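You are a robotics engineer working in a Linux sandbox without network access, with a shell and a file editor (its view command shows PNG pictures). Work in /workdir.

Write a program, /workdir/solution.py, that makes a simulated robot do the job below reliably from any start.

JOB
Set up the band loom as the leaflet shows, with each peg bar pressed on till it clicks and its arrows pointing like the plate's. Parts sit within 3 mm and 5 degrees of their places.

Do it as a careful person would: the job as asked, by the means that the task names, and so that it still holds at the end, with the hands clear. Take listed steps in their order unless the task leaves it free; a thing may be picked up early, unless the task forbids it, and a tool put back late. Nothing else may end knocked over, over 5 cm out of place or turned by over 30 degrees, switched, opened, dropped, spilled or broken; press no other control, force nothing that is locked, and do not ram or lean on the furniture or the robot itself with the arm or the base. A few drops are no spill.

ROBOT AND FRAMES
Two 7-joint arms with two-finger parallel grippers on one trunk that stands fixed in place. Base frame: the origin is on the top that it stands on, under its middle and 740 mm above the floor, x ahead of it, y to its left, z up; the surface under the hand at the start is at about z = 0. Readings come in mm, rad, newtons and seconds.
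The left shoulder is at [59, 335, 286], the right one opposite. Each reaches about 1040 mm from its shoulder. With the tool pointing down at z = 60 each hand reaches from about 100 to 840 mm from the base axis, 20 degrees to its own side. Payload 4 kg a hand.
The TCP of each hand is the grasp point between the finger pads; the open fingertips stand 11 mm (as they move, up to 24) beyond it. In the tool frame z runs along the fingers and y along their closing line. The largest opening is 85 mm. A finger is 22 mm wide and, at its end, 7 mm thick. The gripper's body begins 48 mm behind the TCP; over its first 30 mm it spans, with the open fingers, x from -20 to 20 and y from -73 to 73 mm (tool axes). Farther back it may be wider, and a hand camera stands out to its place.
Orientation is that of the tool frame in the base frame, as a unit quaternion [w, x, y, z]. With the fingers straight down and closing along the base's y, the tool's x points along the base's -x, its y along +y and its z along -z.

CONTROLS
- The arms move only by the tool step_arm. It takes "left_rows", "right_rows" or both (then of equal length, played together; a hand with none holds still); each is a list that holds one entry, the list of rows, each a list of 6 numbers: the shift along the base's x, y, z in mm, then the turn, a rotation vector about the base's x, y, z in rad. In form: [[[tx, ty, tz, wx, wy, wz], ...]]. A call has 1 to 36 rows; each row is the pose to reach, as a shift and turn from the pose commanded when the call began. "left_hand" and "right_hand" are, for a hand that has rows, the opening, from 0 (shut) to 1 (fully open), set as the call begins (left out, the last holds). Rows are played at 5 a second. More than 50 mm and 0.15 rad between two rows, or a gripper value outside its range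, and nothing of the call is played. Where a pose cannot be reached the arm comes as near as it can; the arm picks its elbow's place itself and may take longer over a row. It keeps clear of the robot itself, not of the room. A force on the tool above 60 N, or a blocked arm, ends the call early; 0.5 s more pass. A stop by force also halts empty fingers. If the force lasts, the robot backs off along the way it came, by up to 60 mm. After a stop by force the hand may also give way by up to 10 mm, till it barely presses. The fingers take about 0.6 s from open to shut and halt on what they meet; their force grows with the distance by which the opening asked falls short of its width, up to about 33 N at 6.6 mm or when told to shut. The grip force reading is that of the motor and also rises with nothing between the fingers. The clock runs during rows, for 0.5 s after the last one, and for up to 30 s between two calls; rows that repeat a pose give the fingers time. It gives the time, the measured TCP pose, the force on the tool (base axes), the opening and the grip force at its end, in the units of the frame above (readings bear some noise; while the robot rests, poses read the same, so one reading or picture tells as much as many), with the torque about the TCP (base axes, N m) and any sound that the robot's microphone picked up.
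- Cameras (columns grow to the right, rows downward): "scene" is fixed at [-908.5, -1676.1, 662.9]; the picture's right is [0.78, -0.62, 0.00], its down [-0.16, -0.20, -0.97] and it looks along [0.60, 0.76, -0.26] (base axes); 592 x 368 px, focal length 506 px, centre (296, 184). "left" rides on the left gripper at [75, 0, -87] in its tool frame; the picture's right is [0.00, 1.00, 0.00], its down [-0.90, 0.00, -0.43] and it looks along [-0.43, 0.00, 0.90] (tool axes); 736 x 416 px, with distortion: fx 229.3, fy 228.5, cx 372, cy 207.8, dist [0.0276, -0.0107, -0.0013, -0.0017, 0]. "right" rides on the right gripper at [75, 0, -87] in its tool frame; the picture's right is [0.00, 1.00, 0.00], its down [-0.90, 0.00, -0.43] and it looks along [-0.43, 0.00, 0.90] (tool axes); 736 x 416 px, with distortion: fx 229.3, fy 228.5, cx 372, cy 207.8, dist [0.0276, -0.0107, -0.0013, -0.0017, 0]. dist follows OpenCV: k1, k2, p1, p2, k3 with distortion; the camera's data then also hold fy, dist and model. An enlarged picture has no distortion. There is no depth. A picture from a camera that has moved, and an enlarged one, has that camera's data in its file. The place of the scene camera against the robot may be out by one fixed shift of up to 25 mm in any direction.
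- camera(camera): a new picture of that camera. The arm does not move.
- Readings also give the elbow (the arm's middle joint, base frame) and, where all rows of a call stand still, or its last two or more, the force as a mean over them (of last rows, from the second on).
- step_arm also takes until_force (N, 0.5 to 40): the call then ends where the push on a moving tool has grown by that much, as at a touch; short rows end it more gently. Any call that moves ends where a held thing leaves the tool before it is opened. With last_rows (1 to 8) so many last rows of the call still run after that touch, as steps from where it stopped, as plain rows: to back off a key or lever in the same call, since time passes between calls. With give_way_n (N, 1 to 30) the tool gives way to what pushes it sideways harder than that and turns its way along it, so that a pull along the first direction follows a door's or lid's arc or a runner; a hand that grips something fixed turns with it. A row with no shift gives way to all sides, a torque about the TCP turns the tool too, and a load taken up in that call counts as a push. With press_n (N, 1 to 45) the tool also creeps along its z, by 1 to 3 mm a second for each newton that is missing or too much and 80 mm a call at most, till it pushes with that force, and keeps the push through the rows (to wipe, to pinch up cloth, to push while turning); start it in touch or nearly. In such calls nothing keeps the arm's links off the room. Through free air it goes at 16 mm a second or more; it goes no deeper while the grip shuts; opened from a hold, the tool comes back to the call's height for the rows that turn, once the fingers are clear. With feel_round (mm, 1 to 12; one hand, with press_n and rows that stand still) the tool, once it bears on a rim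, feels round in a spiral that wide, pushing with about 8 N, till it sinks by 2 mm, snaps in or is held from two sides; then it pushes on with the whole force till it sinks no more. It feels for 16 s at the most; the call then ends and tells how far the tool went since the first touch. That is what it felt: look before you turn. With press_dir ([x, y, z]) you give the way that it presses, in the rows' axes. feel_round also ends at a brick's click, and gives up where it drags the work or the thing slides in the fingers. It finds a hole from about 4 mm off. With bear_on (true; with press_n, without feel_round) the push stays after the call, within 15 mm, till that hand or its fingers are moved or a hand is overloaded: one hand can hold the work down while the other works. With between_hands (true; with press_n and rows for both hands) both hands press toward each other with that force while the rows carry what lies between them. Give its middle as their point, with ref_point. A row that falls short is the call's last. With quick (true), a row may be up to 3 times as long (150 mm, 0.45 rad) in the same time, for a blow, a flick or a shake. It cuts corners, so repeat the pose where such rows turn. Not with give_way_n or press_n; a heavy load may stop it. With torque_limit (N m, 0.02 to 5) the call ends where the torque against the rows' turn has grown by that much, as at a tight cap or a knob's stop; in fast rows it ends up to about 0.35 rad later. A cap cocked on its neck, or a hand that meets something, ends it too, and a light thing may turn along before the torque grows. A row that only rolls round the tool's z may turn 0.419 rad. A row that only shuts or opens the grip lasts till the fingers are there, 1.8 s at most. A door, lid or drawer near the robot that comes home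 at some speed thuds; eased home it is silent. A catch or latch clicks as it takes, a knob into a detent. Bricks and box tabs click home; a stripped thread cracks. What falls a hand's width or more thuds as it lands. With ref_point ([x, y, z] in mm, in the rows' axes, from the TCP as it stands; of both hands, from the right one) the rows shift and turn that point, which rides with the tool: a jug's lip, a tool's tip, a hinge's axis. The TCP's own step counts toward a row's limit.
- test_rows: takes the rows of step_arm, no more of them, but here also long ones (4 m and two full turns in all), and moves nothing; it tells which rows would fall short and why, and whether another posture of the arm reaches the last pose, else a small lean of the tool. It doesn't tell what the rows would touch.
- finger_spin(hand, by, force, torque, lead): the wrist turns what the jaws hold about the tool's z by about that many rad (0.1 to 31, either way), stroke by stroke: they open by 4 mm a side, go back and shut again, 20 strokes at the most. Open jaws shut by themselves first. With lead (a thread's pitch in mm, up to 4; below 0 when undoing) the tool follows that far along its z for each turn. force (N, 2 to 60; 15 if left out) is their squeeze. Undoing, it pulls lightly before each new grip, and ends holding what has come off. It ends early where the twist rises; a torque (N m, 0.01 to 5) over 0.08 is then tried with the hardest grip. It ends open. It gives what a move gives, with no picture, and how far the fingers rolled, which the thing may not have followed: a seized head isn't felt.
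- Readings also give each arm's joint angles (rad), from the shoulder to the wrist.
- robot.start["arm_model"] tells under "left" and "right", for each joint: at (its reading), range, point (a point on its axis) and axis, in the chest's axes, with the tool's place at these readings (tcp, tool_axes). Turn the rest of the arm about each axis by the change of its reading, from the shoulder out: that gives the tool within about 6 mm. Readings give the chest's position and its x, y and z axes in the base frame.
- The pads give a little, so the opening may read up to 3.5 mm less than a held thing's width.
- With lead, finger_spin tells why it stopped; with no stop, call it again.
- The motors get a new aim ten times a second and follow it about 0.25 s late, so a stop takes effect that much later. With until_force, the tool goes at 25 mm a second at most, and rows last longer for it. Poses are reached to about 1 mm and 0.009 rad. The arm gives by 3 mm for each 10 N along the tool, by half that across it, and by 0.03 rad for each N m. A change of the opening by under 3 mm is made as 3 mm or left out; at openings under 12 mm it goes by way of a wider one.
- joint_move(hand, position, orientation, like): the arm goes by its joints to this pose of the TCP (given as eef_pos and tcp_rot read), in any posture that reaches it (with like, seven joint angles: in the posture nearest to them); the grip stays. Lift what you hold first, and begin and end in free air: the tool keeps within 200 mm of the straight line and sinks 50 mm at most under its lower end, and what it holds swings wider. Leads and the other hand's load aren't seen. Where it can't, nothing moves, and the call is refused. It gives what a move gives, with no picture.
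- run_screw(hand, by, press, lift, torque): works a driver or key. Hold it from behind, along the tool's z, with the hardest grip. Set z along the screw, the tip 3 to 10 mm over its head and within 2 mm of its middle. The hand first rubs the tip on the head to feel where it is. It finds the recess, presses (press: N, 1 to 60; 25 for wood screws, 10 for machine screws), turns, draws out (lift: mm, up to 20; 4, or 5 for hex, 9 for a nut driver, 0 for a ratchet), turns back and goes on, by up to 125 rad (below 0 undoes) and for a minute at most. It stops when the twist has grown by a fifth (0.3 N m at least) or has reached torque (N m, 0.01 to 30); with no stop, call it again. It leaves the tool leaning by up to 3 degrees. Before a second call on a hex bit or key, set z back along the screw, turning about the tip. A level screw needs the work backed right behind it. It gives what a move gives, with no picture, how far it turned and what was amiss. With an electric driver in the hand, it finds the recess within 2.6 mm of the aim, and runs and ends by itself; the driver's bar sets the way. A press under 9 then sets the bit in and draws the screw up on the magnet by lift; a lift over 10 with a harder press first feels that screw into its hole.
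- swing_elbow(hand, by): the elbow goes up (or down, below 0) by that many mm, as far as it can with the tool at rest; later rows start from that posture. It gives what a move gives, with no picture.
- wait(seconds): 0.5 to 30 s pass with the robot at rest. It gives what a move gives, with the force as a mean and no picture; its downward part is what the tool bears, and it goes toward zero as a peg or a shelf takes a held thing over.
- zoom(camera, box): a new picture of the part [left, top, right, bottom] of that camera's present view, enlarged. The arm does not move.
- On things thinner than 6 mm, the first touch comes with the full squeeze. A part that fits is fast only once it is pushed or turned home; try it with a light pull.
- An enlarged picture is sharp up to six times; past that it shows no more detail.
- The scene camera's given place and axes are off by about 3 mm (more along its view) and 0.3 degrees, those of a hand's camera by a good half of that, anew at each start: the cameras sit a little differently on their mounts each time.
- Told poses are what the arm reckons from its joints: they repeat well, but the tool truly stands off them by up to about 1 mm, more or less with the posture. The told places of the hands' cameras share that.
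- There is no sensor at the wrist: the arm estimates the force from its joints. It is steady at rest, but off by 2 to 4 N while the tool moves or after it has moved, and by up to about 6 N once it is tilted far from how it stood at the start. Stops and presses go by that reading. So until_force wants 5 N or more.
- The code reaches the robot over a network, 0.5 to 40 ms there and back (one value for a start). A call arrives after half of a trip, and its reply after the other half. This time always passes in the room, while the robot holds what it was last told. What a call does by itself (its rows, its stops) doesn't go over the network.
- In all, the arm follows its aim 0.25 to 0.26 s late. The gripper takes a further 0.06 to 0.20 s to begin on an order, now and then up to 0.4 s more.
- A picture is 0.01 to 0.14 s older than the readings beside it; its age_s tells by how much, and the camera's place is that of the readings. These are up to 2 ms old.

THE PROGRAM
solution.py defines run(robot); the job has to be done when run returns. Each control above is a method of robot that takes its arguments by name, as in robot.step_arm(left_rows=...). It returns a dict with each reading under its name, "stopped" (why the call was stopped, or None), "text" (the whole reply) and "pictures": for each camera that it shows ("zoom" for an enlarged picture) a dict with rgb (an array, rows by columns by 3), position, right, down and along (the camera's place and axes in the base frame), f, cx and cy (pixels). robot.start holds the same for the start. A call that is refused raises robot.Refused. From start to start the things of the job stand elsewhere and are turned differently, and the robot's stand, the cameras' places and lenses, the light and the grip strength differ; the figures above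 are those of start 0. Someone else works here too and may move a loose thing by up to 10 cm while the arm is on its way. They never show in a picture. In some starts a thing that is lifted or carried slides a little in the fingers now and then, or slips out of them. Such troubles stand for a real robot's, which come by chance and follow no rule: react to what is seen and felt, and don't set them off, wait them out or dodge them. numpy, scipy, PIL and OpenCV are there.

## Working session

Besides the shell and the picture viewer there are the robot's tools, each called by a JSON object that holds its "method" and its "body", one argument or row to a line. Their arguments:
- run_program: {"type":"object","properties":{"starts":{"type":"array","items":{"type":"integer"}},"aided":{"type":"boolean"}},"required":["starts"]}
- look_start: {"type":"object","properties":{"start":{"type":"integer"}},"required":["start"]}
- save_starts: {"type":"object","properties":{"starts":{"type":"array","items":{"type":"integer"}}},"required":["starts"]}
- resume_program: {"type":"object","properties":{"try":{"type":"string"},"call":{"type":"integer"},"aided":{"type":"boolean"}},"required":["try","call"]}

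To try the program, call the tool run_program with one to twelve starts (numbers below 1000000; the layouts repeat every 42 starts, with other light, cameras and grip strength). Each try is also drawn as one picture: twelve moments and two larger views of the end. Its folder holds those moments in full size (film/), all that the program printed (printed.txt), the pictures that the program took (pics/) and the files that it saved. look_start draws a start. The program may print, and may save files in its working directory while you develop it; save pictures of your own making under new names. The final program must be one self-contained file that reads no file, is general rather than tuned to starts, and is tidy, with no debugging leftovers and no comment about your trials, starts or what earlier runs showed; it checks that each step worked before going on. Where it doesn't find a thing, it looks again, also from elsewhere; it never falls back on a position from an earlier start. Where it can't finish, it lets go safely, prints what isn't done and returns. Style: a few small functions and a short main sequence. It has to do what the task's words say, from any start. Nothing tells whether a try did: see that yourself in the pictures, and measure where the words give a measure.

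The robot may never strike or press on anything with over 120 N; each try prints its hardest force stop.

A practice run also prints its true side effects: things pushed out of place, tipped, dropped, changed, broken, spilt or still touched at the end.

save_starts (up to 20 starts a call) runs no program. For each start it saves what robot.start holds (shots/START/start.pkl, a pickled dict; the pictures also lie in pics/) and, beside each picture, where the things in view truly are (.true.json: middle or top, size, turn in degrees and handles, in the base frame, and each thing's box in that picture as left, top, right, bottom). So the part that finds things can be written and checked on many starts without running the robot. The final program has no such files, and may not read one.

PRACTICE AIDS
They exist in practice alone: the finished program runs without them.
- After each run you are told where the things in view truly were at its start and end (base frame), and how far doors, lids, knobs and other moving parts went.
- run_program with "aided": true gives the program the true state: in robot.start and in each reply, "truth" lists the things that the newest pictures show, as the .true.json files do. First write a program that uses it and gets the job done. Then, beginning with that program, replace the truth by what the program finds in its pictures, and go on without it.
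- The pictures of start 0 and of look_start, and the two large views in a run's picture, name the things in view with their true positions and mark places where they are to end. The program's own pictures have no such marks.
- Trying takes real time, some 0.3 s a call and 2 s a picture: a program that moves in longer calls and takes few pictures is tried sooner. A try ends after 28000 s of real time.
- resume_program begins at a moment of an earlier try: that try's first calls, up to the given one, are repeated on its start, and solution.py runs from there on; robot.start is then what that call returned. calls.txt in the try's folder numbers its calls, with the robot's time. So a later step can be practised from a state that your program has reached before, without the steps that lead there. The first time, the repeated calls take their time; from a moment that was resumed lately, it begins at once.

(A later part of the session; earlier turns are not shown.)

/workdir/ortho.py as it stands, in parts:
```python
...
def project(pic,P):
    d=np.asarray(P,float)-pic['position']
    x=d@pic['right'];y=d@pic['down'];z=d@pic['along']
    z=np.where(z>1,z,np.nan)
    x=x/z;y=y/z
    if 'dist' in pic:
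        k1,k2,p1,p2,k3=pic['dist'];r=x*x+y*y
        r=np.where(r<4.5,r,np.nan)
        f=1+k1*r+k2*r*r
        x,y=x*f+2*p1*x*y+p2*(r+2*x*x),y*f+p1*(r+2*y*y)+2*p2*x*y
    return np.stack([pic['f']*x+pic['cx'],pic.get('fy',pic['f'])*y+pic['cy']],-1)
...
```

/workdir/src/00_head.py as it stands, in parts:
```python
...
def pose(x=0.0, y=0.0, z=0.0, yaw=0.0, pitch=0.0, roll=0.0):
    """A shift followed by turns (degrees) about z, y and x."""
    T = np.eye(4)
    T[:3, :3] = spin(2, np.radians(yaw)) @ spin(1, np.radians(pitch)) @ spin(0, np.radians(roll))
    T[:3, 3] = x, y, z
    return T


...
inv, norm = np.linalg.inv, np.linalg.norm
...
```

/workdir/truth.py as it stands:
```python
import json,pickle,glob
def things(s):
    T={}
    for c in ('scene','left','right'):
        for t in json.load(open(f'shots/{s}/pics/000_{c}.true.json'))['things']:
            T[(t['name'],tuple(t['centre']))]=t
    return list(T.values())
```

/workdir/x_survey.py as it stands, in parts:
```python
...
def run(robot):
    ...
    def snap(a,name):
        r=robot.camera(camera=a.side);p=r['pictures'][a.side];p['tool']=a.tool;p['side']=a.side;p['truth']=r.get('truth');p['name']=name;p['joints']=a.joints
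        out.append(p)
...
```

View /workdir/v/a.png

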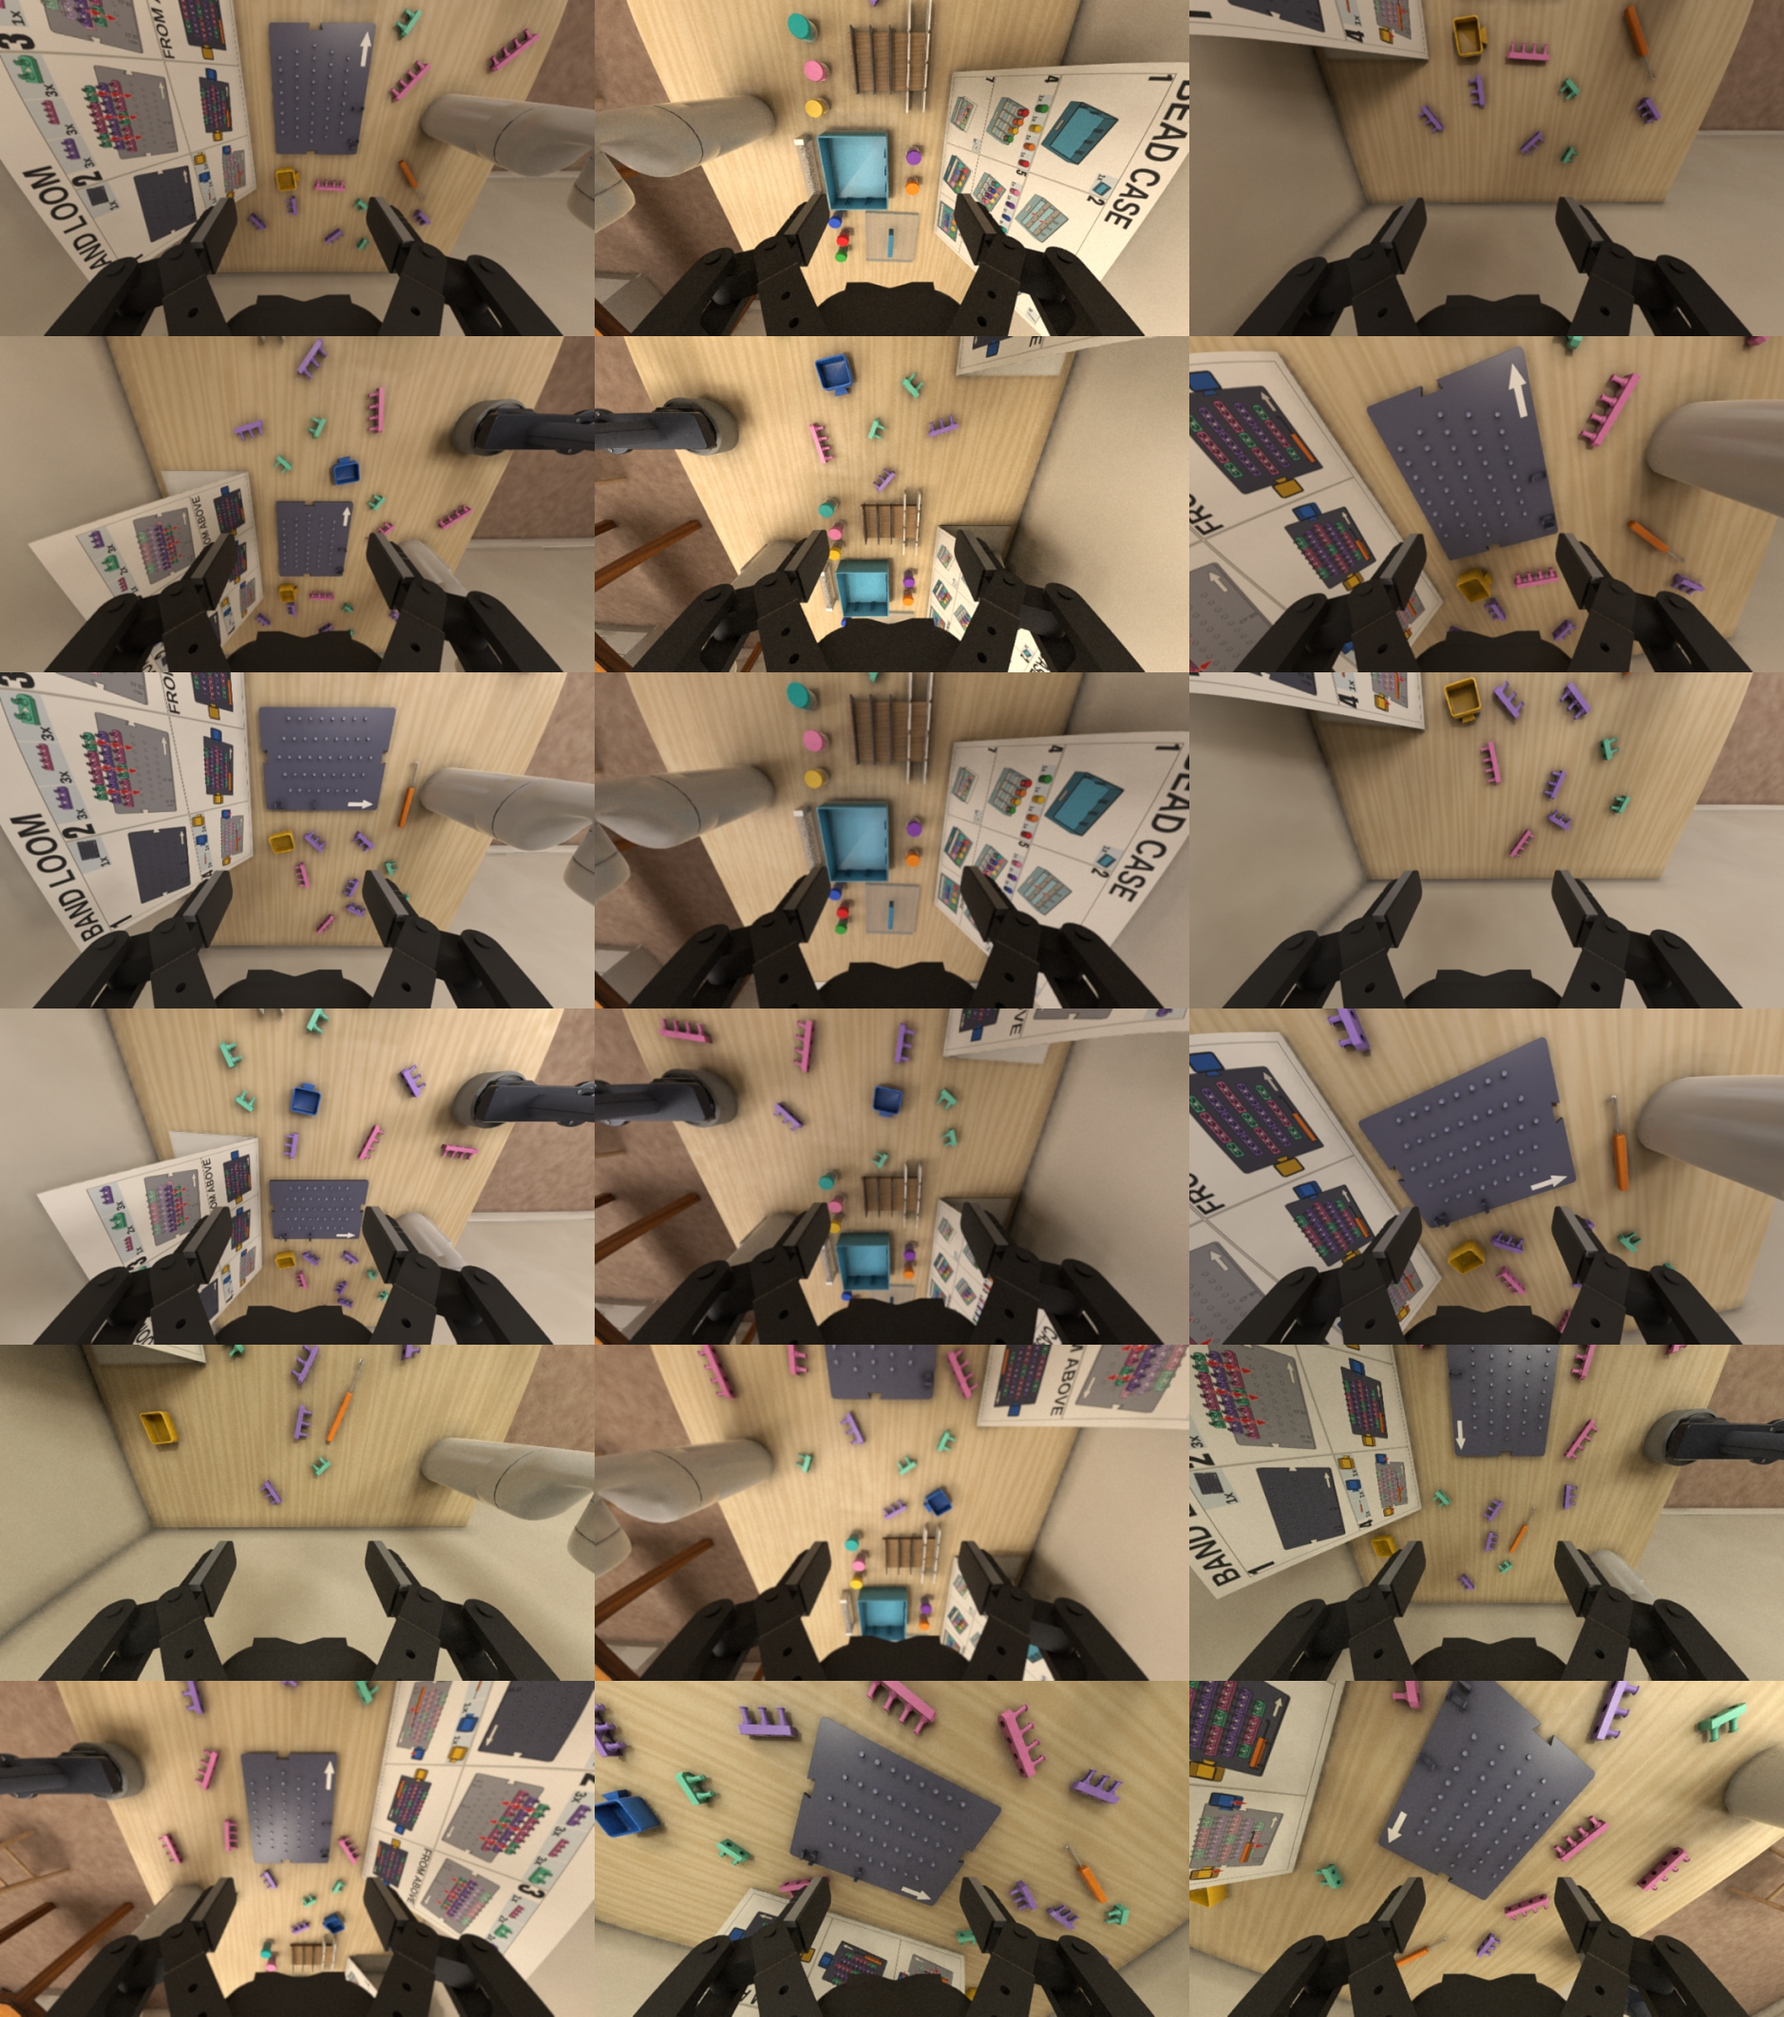

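```bash
cd /workdir
cat > t.py <<'E'
from ortho import *
from truth import *
import numpy as np,cv2
def chroma(rgb):
    L=np.log(rgb.astype(np.float32)+4);return np.stack([L[...,0]-L[...,1],L[...,2]-L[...,1]],-1)
W=900;im=[np.full((W,W,3),255,np.uint8) for _ in range(2)]
def plot(k,c,col):
    u=((c[:,0]+1.5)*300).astype(int).clip(0,W-1);v=((1.2-c[:,1])*300).astype(int).clip(0,W-1);im[k][v,u]=col
woods=[]
rng=np.random.default_rng(0)
for s in range(44):
    d=pickle.load(open(f'shots/{s}/start.pkl','rb'));T=things(s)
    for c in('left','right'):
        pic=d['pictures'][c];rgb=cv2.GaussianBlur(pic['rgb'],(0,0),.7);C=chroma(rgb)
        top=C[:230].reshape(-1,2);g=rgb[:230].reshape(-1,3)
        m=(top[:,1]<-.2)&(top[:,1]>-.6)&(top[:,0]>0)&(top[:,0]<.4)&(g.max(1)<250)&(g[:,1]>60)
        # true wood: sample on table near parts
        P=np.c_[rng.uniform(200,450,3000),rng.uniform(-350,350,3000)+T[0]['centre'][1],np.zeros(3000)]
        P=P[abs(P[:,1]-T[0]['centre'][1])>150]
        uv=np.nan_to_num(project(pic,P),nan=-1).astype(int);uv=uv[(uv>=0).all(1)&(uv[:,0]<736)&(uv[:,1]<230)]
        if len(uv)<100:continue
        w=np.median(C[uv[:,1],uv[:,0]],0);woods.append(w)
        sel=(rng.integers(0,416,9000),rng.integers(0,736,9000))
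        ok=rgb[sel].max(1)>45
        plot(0,(C[sel]-w)[ok],rgb[sel][ok][:,::-1])
        for t in T:
            uv=project(pic,np.array([t['centre']]))[0]
            if not(20<uv[0]<716 and 20<uv[1]<215):continue
            r=int(22*229/np.linalg.norm(pic['position']-t['centre']));u,v=uv.astype(int)
            plot(1,C[v-r:v+r,u-r:u+r].reshape(-1,2)-w,rgb[v-r:v+r,u-r:u+r].reshape(-1,3)[:,::-1])
for i in im:
    for t in np.arange(-1.5,1.6,.25):
        cv2.putText(i,'%g'%t,(int((t+1.5)*300)-10,W-5),0,.4,(0,0,0));cv2.putText(i,'%g'%t,(0,int((1.2-t)*300)+4),0,.4,(0,0,0))
        i[:,int(min(W-1,(t+1.5)*300))]//=2;i[int(np.clip((1.2-t)*300,0,W-1))]//=2
cv2.imwrite('v/a.png',np.hstack(im));woods=np.array(woods);print(woods.mean(0),woods.min(0),woods.max(0),woods.std(0))
E
python3 t.py
```

```text
[ 0.15450616 -0.2714442 ] [ 0.07738686 -0.3629055 ] [ 0.25823498 -0.1925931 ] [0.03208913 0.03760959]
```

View /workdir/v/a.png

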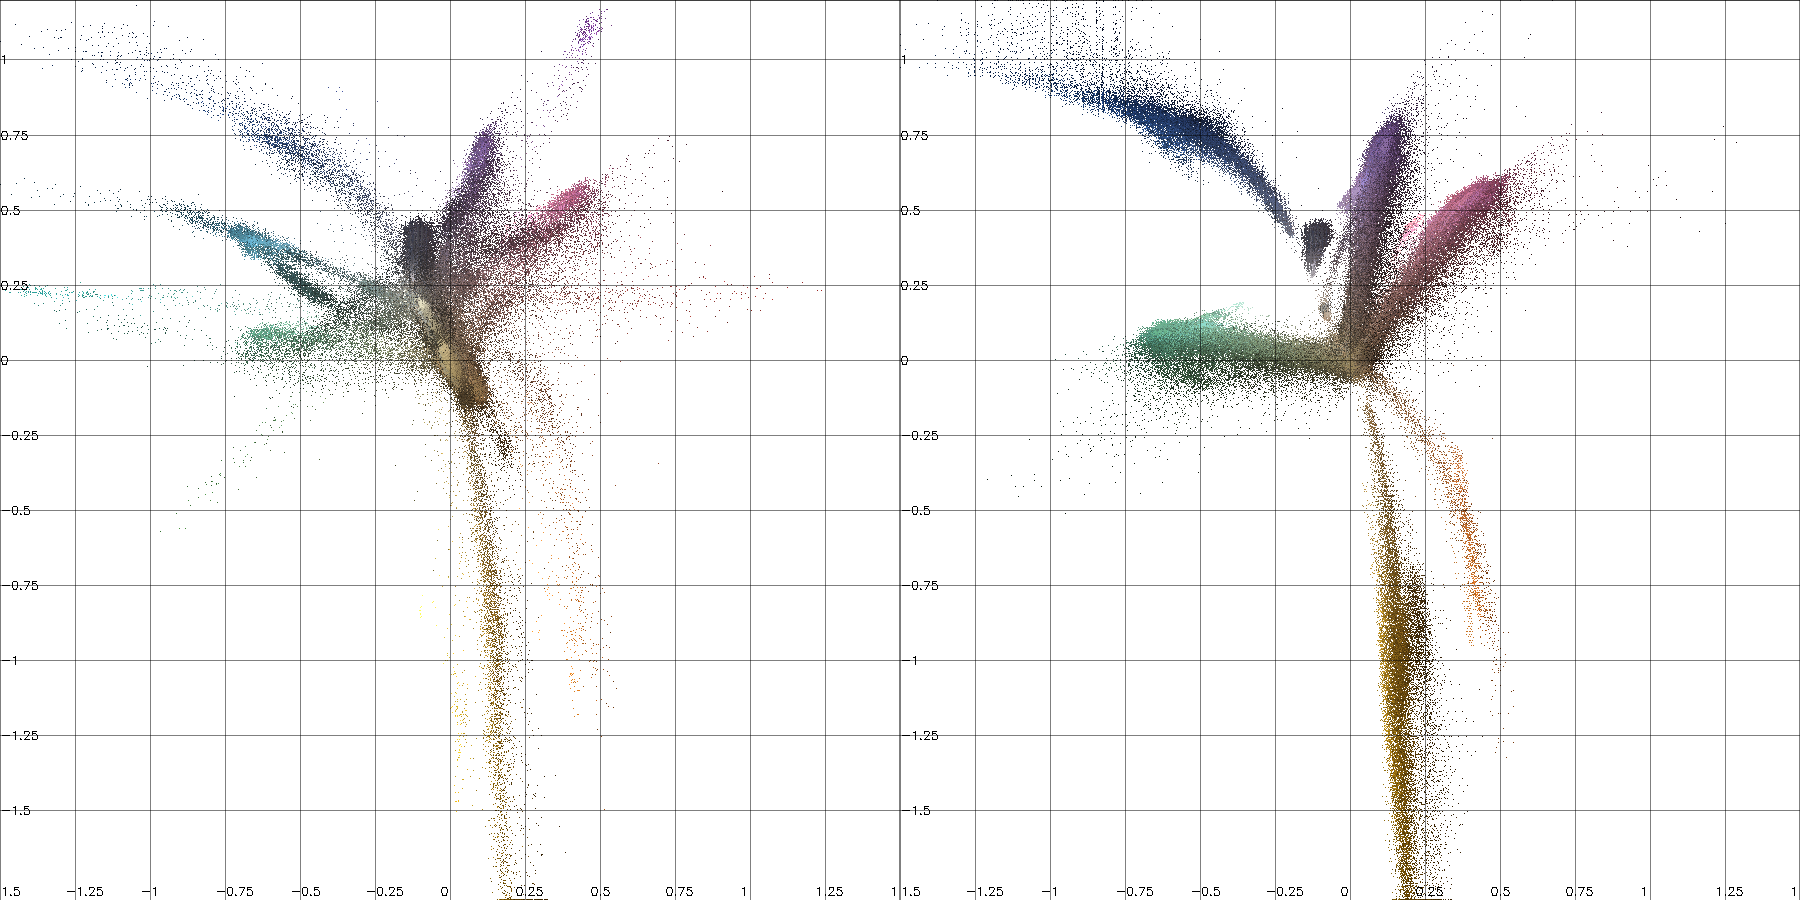

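```bash
cd /workdir
cat src/00_head.py > t.py; cat >> t.py <<'E'
import pickle
np.set_printoptions(precision=2,suppress=True,linewidth=200)
for s in range(0,44,4):
    d=pickle.load(open(f'shots/{s}/start.pkl','rb'))
    for c in('left','right'):
        p=d['pictures'][c];w,x,y,z=d[c+'_tcp_rot'];T=pose(*d[c+'_eef_pos']);T[:3,:3]=Rotation.from_quat([x,y,z,w]).as_matrix()
        C=pose(*p['position']);C[:3,:3]=np.c_[p['right'],p['down'],p['along']]
        M=inv(T)@C;print(s,c,M[:3,3],Rotation.from_matrix(M[:3,:3]).as_euler('zyx',degrees=True),p['f'],p['fy'],p['cx'],p['cy'],p['dist']*100,p['rgb'].shape)
D=pickle.load(open('runs/010_start8/shots.pkl','rb'))
for p in D:
    C=pose(*p['position']);C[:3,:3]=np.c_[p['right'],p['down'],p['along']]
    M=inv(p['tool'])@C;print(p['side'],M[:3,3],Rotation.from_matrix(M[:3,:3]).as_euler('zyx',degrees=True),p['age_s'])
E
python3 t.py
```

```text
0 left [ 74.7  -0.6 -87.4] [ 89.97 -25.47   0.02] 229.3 228.5 372.0 207.8 [ 2.76 -1.07 -0.13 -0.17  0.  ] (416, 736, 3)
0 right [ 75.12  -0.38 -88.25] [ 90.01 -25.46   0.01] 229.3 228.5 372.0 207.8 [ 2.76 -1.07 -0.13 -0.17  0.  ] (416, 736, 3)
4 left [ 74.1  -0.3 -87.2] [ 90.02 -25.47   0.12] 229.3 228.5 372.0 207.8 [ 2.76 -1.07 -0.13 -0.17  0.  ] (416, 736, 3)
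4 right [ 75.08  -0.63 -87.95] [ 90.06 -25.56   0.08] 229.3 228.5 372.0 207.8 [ 2.76 -1.07 -0.13 -0.17  0.  ] (416, 736, 3)
8 left [ 75.42  -0.75 -87.55] [ 89.88 -25.51  -0.03] 229.3 228.5 372.0 207.8 [ 2.76 -1.07 -0.13 -0.17  0.  ] (416, 736, 3)
8 right [ 75.42   0.   -87.85] [ 89.97 -25.56   0.09] 229.3 228.5 372.0 207.8 [ 2.76 -1.07 -0.13 -0.17  0.  ] (416, 736, 3)
12 left [ 74.9  -0.6 -87.5] [ 89.96 -25.48   0.  ] 229.3 228.5 372.0 207.8 [ 2.76 -1.07 -0.13 -0.17  0.  ] (416, 736, 3)
12 right [ 75.12  -0.52 -88.25] [ 89.92 -25.44  -0.03] 229.3 228.5 372.0 207.8 [ 2.76 -1.07 -0.13 -0.17  0.  ] (416, 736, 3)
16 left [ 75.8  -0.5 -87.4] [ 89.88 -25.58  -0.04] 229.3 228.5 372.0 207.8 [ 2.76 -1.07 -0.13 -0.17  0.  ] (416, 736, 3)
16 right [ 75.4    0.38 -87.7 ] [ 89.99 -25.53  -0.05] 229.3 228.5 372.0 207.8 [ 2.76 -1.07 -0.13 -0.17  0.  ] (416, 736, 3)
20 left [ 75.5  -0.7 -87.7] [ 89.93 -25.41  -0.05] 229.3 228.5 372.0 207.8 [ 2.76 -1.07 -0.13 -0.17  0.  ] (416, 736, 3)
20 right [ 75.4   0.  -87.9] [ 89.94 -25.46  -0.04] 229.3 228.5 372.0 207.8 [ 2.76 -1.07 -0.13 -0.17  0.  ] (416, 736, 3)
24 left [ 75.6  -0.7 -87.6] [ 89.95 -25.46  -0.09] 229.3 228.5 372.0 207.8 [ 2.76 -1.07 -0.13 -0.17  0.  ] (416, 736, 3)
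24 right [ 75.5   -0.15 -87.7 ] [ 89.98 -25.49  -0.03] 229.3 228.5 372.0 207.8 [ 2.76 -1.07 -0.13 -0.17  0.  ] (416, 736, 3)
28 left [ 76.08  -0.3  -87.65] [ 90.02 -25.6    0.04] 229.3 228.5 372.0 207.8 [ 2.76 -1.07 -0.13 -0.17  0.  ] (416, 736, 3)
28 right [ 75.52   0.78 -87.85] [ 89.98 -25.52   0.03] 229.3 228.5 372.0 207.8 [ 2.76 -1.07 -0.13 -0.17  0.  ] (416, 736, 3)
32 left [ 74.3   -0.02 -87.4 ] [ 89.89 -25.51  -0.09] 229.3 228.5 372.0 207.8 [ 2.76 -1.07 -0.13 -0.17  0.  ] (416, 736, 3)
32 right [ 75.2  -0.2 -87.7] [ 89.98 -25.47   0.01] 229.3 228.5 372.0 207.8 [ 2.76 -1.07 -0.13 -0.17  0.  ] (416, 736, 3)
36 left [ 75.3  -0.8 -87.2] [ 90.09 -25.56   0.02] 229.3 228.5 372.0 207.8 [ 2.76 -1.07 -0.13 -0.17  0.  ] (416, 736, 3)
36 right [ 75.3   0.2 -87.8] [ 90.13 -25.56   0.03] 229.3 228.5 372.0 207.8 [ 2.76 -1.07 -0.13 -0.17  0.  ] (416, 736, 3)
40 left [ 75.3  -0.6 -87.3] [ 90.1  -25.46   0.03] 229.3 228.5 372.0 207.8 [ 2.76 -1.07 -0.13 -0.17  0.  ] (416, 736, 3)
40 right [ 75.6   -0.05 -87.6 ] [ 90.02 -25.55   0.  ] 229.3 228.5 372.0 207.8 [ 2.76 -1.07 -0.13 -0.17  0.  ] (416, 736, 3)
left [ 75.85   0.3  -87.09] [ 89.92 -25.44  -0.02] 0.025
right [ 75.18  -0.58 -87.71] [ 89.88 -25.56  -0.1 ] 0.025
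left [ 75.88   0.59 -87.51] [ 89.89 -25.45   0.06] 0.042
left [ 75.68  -0.41 -87.58] [ 89.94 -25.49  -0.03] 0.038
left [ 75.39   0.91 -87.26] [ 90.03 -25.42   0.13] 0.03
left [ 74.33   0.13 -87.23] [ 89.97 -25.52  -0.03] 0.022
right [ 74.82  -0.54 -87.99] [ 89.83 -25.45  -0.12] 0.038
right [ 75.72  -0.28 -87.9 ] [ 89.92 -25.63  -0.07] 0.016
right [ 74.44  -0.09 -87.76] [ 89.96 -25.48  -0.06] 0.041
right [ 75.01   0.22 -87.85] [ 89.92 -25.39  -0.03] 0.043
```

```bash
cd /workdir && ls && cat build.sh && wc -l src/* && cat src/00_head.py
```

```text
__pycache__
base.py
build.sh
dev.py
kin.py
mont.py
ortho.py
pics
runs
shots
solution.py
src
start0
t.py
truth.py
v
x_survey.py
#!/bin/bash
cd /workdir
cat src/*.py "$@" > solution.py && python3 -m py_compile solution.py && wc -l solution.py
   72 src/00_head.py
  108 src/20_kin.py
   90 src/30_arm.py
  270 total
"""Sets up the band loom as its leaflet shows: 15 peg bars, then the hook and the two cups.

Lengths are in mm. Poses are 4x4 matrices in the base frame.
"""
import itertools
from dataclasses import dataclass

import cv2
import numpy as np
from scipy.spatial.transform import Rotation

cv2.setNumThreads(1)


# ---------------------------------------------------------------- poses

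def spin(axis, angles):
    """Rotation matrices about a coordinate axis (0, 1, 2), for angles in rad."""
    c, s = np.cos(angles), np.sin(angles)
    i, j = (axis + 1) % 3, (axis + 2) % 3
    R = np.zeros(np.shape(angles) + (3, 3))
    R[..., axis, axis] = 1
    R[..., i, i], R[..., i, j], R[..., j, i], R[..., j, j] = c, -s, s, c
    return R


def pose(x=0.0, y=0.0, z=0.0, yaw=0.0, pitch=0.0, roll=0.0):
    """A shift followed by turns (degrees) about z, y and x."""
    T = np.eye(4)
    T[:3, :3] = spin(2, np.radians(yaw)) @ spin(1, np.radians(pitch)) @ spin(0, np.radians(roll))
    T[:3, 3] = x, y, z
    return T


def twist(v):
    """The pose of a shift v[:3] and a rotation vector v[3:]."""
    T = np.eye(4)
    T[:3, :3] = cv2.Rodrigues(np.array(v[3:], float))[0]
    T[:3, 3] = v[:3]
    return T


def shifted(T, by):
    T = T.copy()
    T[..., :3, 3] += by
    return T


def apply(T, points):
    return points @ np.swapaxes(T[..., :3, :3], -1, -2) + T[..., None, :3, 3]


def change(A, B):
    """Shift and rotation vector, in base axes, that lead from A to B."""
    turn = Rotation.from_matrix(B[:3, :3] @ A[:3, :3].T).as_rotvec()
    return np.r_[B[:3, 3] - A[:3, 3], turn]


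def gap(A, B):
    """Distance (mm) and angle (degrees) between two poses."""
    d = change(A, B)
    return np.linalg.norm(d[:3]), np.degrees(np.linalg.norm(d[3:]))


inv, norm = np.linalg.inv, np.linalg.norm
UP = np.array([0.0, 0.0, 1.0])
DOWN = pose(roll=180)       # fingers down, camera on the +x side


class Setback(Exception):
    """A step did not work; the job goes on with a fresh look."""
```

```bash
cd /workdir && cat src/20_kin.py src/30_arm.py && cat x_survey.py
```

```text
# ---------------------------------------------------------------- the robot's shape

UPPER_ARM, FOREARM, HAND = 420.8, 314.4, 309.5
SHOULDER = {"left": np.array([60.0, 330, 286]), "right": np.array([60.0, -330, 286])}
JOINT_SIGN = {"left": np.array([-1, 1, 1, 1, 1, 1, 1]), "right": np.array([1, 1, -1, 1, -1, 1, -1])}
JOINT_LOW = np.array([-2.2, -0.7, -1.7, 0.35, -2.5, 0.3, -2.93])
JOINT_HIGH = np.array([2.2, 1.7, 1.7, 2.43, 2.5, 1.95, 2.93])
SWINGS = (0.0, -0.5, 0.5, -1.0, 1.0)    # choices of the third joint, which swings the elbow
FLANGE = np.diag([-1.0, -1, 1])
CAMERA_AT = np.array([75.0, 0, -87])


def forward(side, q):
    """Tool poses and elbow places for rows of joint angles."""
    upper = spin(2, q[:, 0]) @ spin(1, q[:, 1])
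    fore = upper @ spin(2, q[:, 2]) @ spin(1, q[:, 3])
    R = fore @ spin(2, q[:, 4]) @ spin(1, q[:, 5]) @ spin(2, q[:, 6]) @ FLANGE
    elbow = SHOULDER[side] + UPPER_ARM * upper[:, :, 2]
    T = np.tile(np.eye(4), (len(q), 1, 1))
    T[:, :3, :3], T[:, :3, 3] = R, elbow + FOREARM * fore[:, :, 2] + HAND * R[:, :, 2]
    return T, elbow


def inverse(side, T, swing):
    """Joint angles for tool poses and elbow swings; NaN where out of reach."""
    w = T[..., :3, 3] - HAND * T[..., :3, 2] - SHOULDER[side]
    with np.errstate(invalid="ignore"):
        q4 = np.arccos(((w ** 2).sum(-1) - UPPER_ARM ** 2 - FOREARM ** 2) / (2 * UPPER_ARM * FOREARM))
        q3, q4 = np.broadcast_arrays(swing, q4)
        out, aside = FOREARM * np.sin(q4) * np.cos(q3), FOREARM * np.sin(q4) * np.sin(q3)
        ahead = np.sqrt(w[..., 0] ** 2 + w[..., 1] ** 2 - aside ** 2)
        q1 = np.arctan2(w[..., 1], w[..., 0]) - np.arctan2(aside, ahead)
        q2 = np.arctan2(ahead, w[..., 2]) - np.arctan2(out, UPPER_ARM + FOREARM * np.cos(q4))
        fore = spin(2, q1) @ spin(1, q2) @ spin(2, q3) @ spin(1, q4)
        M = np.swapaxes(fore, -1, -2) @ T[..., :3, :3] @ FLANGE
        return np.stack([q1, q2, q3, q4, np.arctan2(M[..., 1, 2], M[..., 0, 2]), np.arccos(M[..., 2, 2]),
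                         np.arctan2(M[..., 2, 1], -M[..., 2, 0])], -1)


def within_limits(q):
    return ((q > JOINT_LOW) & (q < JOINT_HIGH)).all(-1)


def predict(side, q, poses):
    """The joint path of step_arm along tool poses: it always takes the smallest joint step."""
    path = [q]
    for T in poses:
        before, here, after = ((inverse(side, T, q[2] + np.array([-0.05, 0, 0.05])) - q) ** 2).sum(1)
        q = inverse(side, T, q[2] + 0.025 * (before - after) / (before - 2 * here + after))
        path.append(q)


def fingertip(opening):
    """How far the fingertips stand beyond the TCP."""
    return np.sqrt(57.15 ** 2 - (opening / 2 - 5) ** 2) - 32.2


def hand_balls(opening):
    """Balls (x, y, z, radius with margin) that wrap the hand, in the tool frame."""
    tip, half = fingertip(opening), opening / 2
    finger = [(x, half + 3.5, tip - 3.5, 3.5) for x in (-7.5, 0, 7.5)]
    finger += [(x, half + 6, tip - back, 7.5) for x in (-4, 4) for back in (14, 24, 34)]
    finger += [(x, y, z, 17) for x in (-5, 5) for y, z in ((half + 16, tip - 54), (half / 2 + 38, -56))]
    finger += [(0, 58, -78, 21), (-47, 8, -84, 18), (-47, 8, -104, 18), (82, 6, -97, 26), (58, 26, -147, 26)]
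    body = [(0, 0, -74, 30), (55, 0, -115, 18)] + [(0, 0, -z, 48) for z in (120, 155, 190, 230, 270)]
    return np.array(finger + [(x, -y, z, r) for x, y, z, r in finger] + body + [(0, 0, -HAND, 62)])


def robot_balls(side, q, hand):
    """Centres and radii of the balls round an arm and its hand, for rows of joint angles."""
    T, elbow = forward(side, q)
    wrist = T[:, :3, 3] - HAND * T[:, :3, 2]
    links = [SHOULDER[side] + t * (elbow - SHOULDER[side]) for t in (0.5, 0.67, 0.84, 1)]
    links += [elbow + t * (wrist - elbow) for t in (0.2, 0.4, 0.6, 0.8)]
    centres = np.concatenate([apply(T, hand[:, :3]), np.stack(links, 1)], 1)
    return centres, np.r_[hand[:, 3], 80, 80, 85, 90, 80, 65, 62, 62]


def block(T, half, radius=0.0):
    """An obstacle: a box with these half sizes, grown by a radius."""
    return np.r_[T[:3, :3].ravel(), T[:3, 3] @ T[:3, :3], half, radius]


def rod(a, b, radius):
    a, b = np.array(a, float), np.array(b, float)
    d = b - a
    T = pose(*(a + b) / 2, yaw=np.degrees(np.arctan2(d[1], d[0])), pitch=-np.degrees(np.arcsin(d[2] / norm(d))))
    return block(T, (norm(d) / 2, 0, 0), radius)


def clearance(centres, radii, blocks):
    """The least distance between each set of balls and the obstacles."""
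    B = np.array(blocks, np.float32)
    axes = B[:, :9].reshape(-1, 3, 3).transpose(1, 2, 0).reshape(3, -1)
    local = (centres.astype(np.float32) @ axes).reshape(centres.shape[:2] + (3, len(B)))
    out = np.abs(local - B[:, 9:12].T) - B[:, 12:15].T
    distance = np.sqrt((np.maximum(out, 0) ** 2).sum(2)) + np.minimum(out.max(2), 0) - B[:, 15]
    return (distance.min(2) - radii).min(1)


TRUNK = [rod((0, 0, -40), (0, 0, 15), 64), block(pose(-22, 0, 87), (102, 25, 18), 10),
         rod((0, 0, 100), (-165, 0, 720), 35), rod((-165, 0, 720), (-110, 0, 830), 70)]
TRUNK += [rod((60, y, 0), (60, y, 200), 54) for y in (330, -330)]
TRUNK += [rod((60, y, 230), (60, y, 300), 68) for y in (330, -330)]
TABLE = block(pose(z=-50), (3000, 3000, 49))


# ---------------------------------------------------------------- moving an arm

class Arm:
    """One arm with its gripper and camera."""

    def __init__(self, robot, side):
        self.robot, self.side = robot, side
        self.mount = np.eye(4)      # the camera's true seat against its told one, in the tool frame
        self.calibrated = False
        self.read(robot.start)

    def read(self, reply):
        w, x, y, z = reply[self.side + "_tcp_rot"]
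        self.tool = pose(*reply[self.side + "_eef_pos"])
        self.tool[:3, :3] = Rotation.from_quat([x, y, z, w]).as_matrix()
        self.joints = JOINT_SIGN[self.side] * reply[self.side + "_joint angles"]
        self.opening = reply[self.side + "_grip_width"]
        self.push = reply[self.side + "_wrist_force"][2]
        self.reply = reply
        return reply

    def posture(self):
        """The joint angles of the simple arm model at the present tool pose."""
        q = inverse(self.side, self.tool, self.joints[2])
        return q if np.abs(q - self.joints).max() < 0.3 else self.joints

    def play(self, poses, opening=None, **options):
        """Moves through tool poses; tells why the arm stopped early, if it did."""
        if opening is not None:
            options[self.side + "_hand"] = float(np.clip(opening / 85, 0, 1))
        for first in range(0, len(poses), 36):
            options[self.side + "_rows"] = [[change(self.tool, T).tolist() for T in poses[first:first + 36]]]
            if self.read(self.robot.step_arm(**options))["stopped"]:
                return self.reply["stopped"]
        return None

    def straight(self, goal, step=45.0):
        """Poses along the straight way to a goal, close enough together for rows."""
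        d = change(self.tool, goal)
        n = int(max(norm(d[:3]) / step, norm(d[3:]) / 0.13)) + 1
        turned = [twist(np.r_[0, 0, 0, d[3:] * k / n]) for k in range(1, n + 1)]
        return [shifted(R @ shifted(self.tool, -self.tool[:3, 3]), self.tool[:3, 3] + d[:3] * (k + 1) / n)
                for k, R in enumerate(turned)]

    def line(self, goal, opening=None, step=45.0, **options):
        return self.play(self.straight(goal, step), opening, **options)

    def set_joints(self, q, goal):
        x, y, z, w = Rotation.from_matrix(goal[:3, :3]).as_quat().tolist()
        try:
            self.read(self.robot.joint_move(hand=self.side, position=goal[:3, 3].tolist(), orientation=[w, x, y, z],
                                            like=(JOINT_SIGN[self.side] * q).tolist()))
        except self.robot.Refused as refusal:
            return str(refusal)
        return self.reply["stopped"]

    def follow(self, way, is_clear, then=(), opening=None):
        """Moves along a joint path, by rows if the elbow will behave and else by joint moves."""
        poses = forward(self.side, way)[0]
        rows, last = [], self.tool
        for T, following in zip(poses, poses[1:]):
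            far, turn = gap(last, following)
            if far > 47 or turn > 8.2:
                rows.append(last := T)
        rows.append(poses[-1])
        likely = predict(self.side, way[0], rows + list(then))
        smooth = np.abs(np.diff(likely[:len(rows) + 1], axis=0)).max() < 0.4
        if smooth and abs(likely[len(rows), 2] - way[-1, 2]) < 0.9 and is_clear(likely):
            return self.play(rows, opening)
        covered = np.r_[0, np.abs(np.diff(way, axis=0)).max(1).cumsum()]
        legs = int(covered[-1] / 0.8) + 1
        for k in range(1, legs + 1):
            i = np.abs(covered - covered[-1] * k / legs).argmin()
            if stopped := self.set_joints(way[i], poses[i]):
                return stopped
        return self.play([poses[-1]], opening)

    def blocks(self, q):
        """This arm as an obstacle to the other one."""
        (T,), (elbow,) = forward(self.side, q[None])
        wrist = T[:3, 3] - HAND * T[:3, 2]
        return [rod(SHOULDER[self.side], elbow, 75), rod(elbow, wrist, 65), rod(wrist, T[:3, 3], 60),
                block(T @ pose(20, 0, -70), (80, 75, 95), 15)]


def joint_line(*postures):
    legs = [np.linspace(a, b, int(np.abs(b - a).max() / 0.012) + 2)[1:] for a, b in zip(postures, postures[1:])]
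    return np.vstack([postures[0]] + legs)

import pickle,time
def run(robot):
    arms={s:Arm(robot,s) for s in('left','right')};out=[]
    py=[t for t in robot.start['truth'] if t['name']=='loom plate'][0]['centre'] if 'truth' in robot.start else None
    log=open('log.txt','w')
    def snap(a,name):
        r=robot.camera(camera=a.side);p=r['pictures'][a.side];p['tool']=a.tool;p['side']=a.side;p['truth']=r.get('truth');p['name']=name;p['joints']=a.joints
        out.append(p)
    def go(a,T,first=False,sw=0):
        q=inverse(a.side,T,sw);t=a.reply['t']
        if not within_limits(q):print('limit',a.side,T[:3,3],q.round(2));return False
        st=a.set_joints(q,T) if first else a.follow(joint_line(a.posture(),q),lambda Q:within_limits(Q).all())
        print(a.side,T[:3,3].round(),round(a.reply['t']-t,1),a.joints.round(2),np.round(gap(a.tool,T),2),st,file=log)
        if st:print(st)
        return True
    L,R=arms['left'],arms['right']
    def st(a,x,y,z=330,pitch=0):return pose(x,y,z,yaw=-90 if a.side=='left' else 90,pitch=pitch)@DOWN
    go(L,st(L,370,330),True);go(R,st(R,370,-330),True)
    snap(L,'s');snap(R,'s')
    if py[1]+330>430:go(L,st(L,370,py[1]+330));snap(L,'s')
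    go(L,st(L,370,50));snap(L,'s')
    for a in(L,R):
        if a is R:
            go(L,st(L,340,330,390))
            go(R,st(R,370,-50));snap(R,'s')
        if norm(np.array(py[:2])-SHOULDER[a.side][:2])>640:continue
        az=np.degrees(np.arctan2(py[1]-SHOULDER[a.side][1],py[0]-60));sg=-1 if a is L else 1
        for yaw in(sg*100,0,-sg*100):
            T=pose(py[0]-20,py[1],170,yaw=az+yaw)@DOWN
            if go(a,T):snap(a,'c')
    pickle.dump(out,open('shots.pkl','wb'))
```

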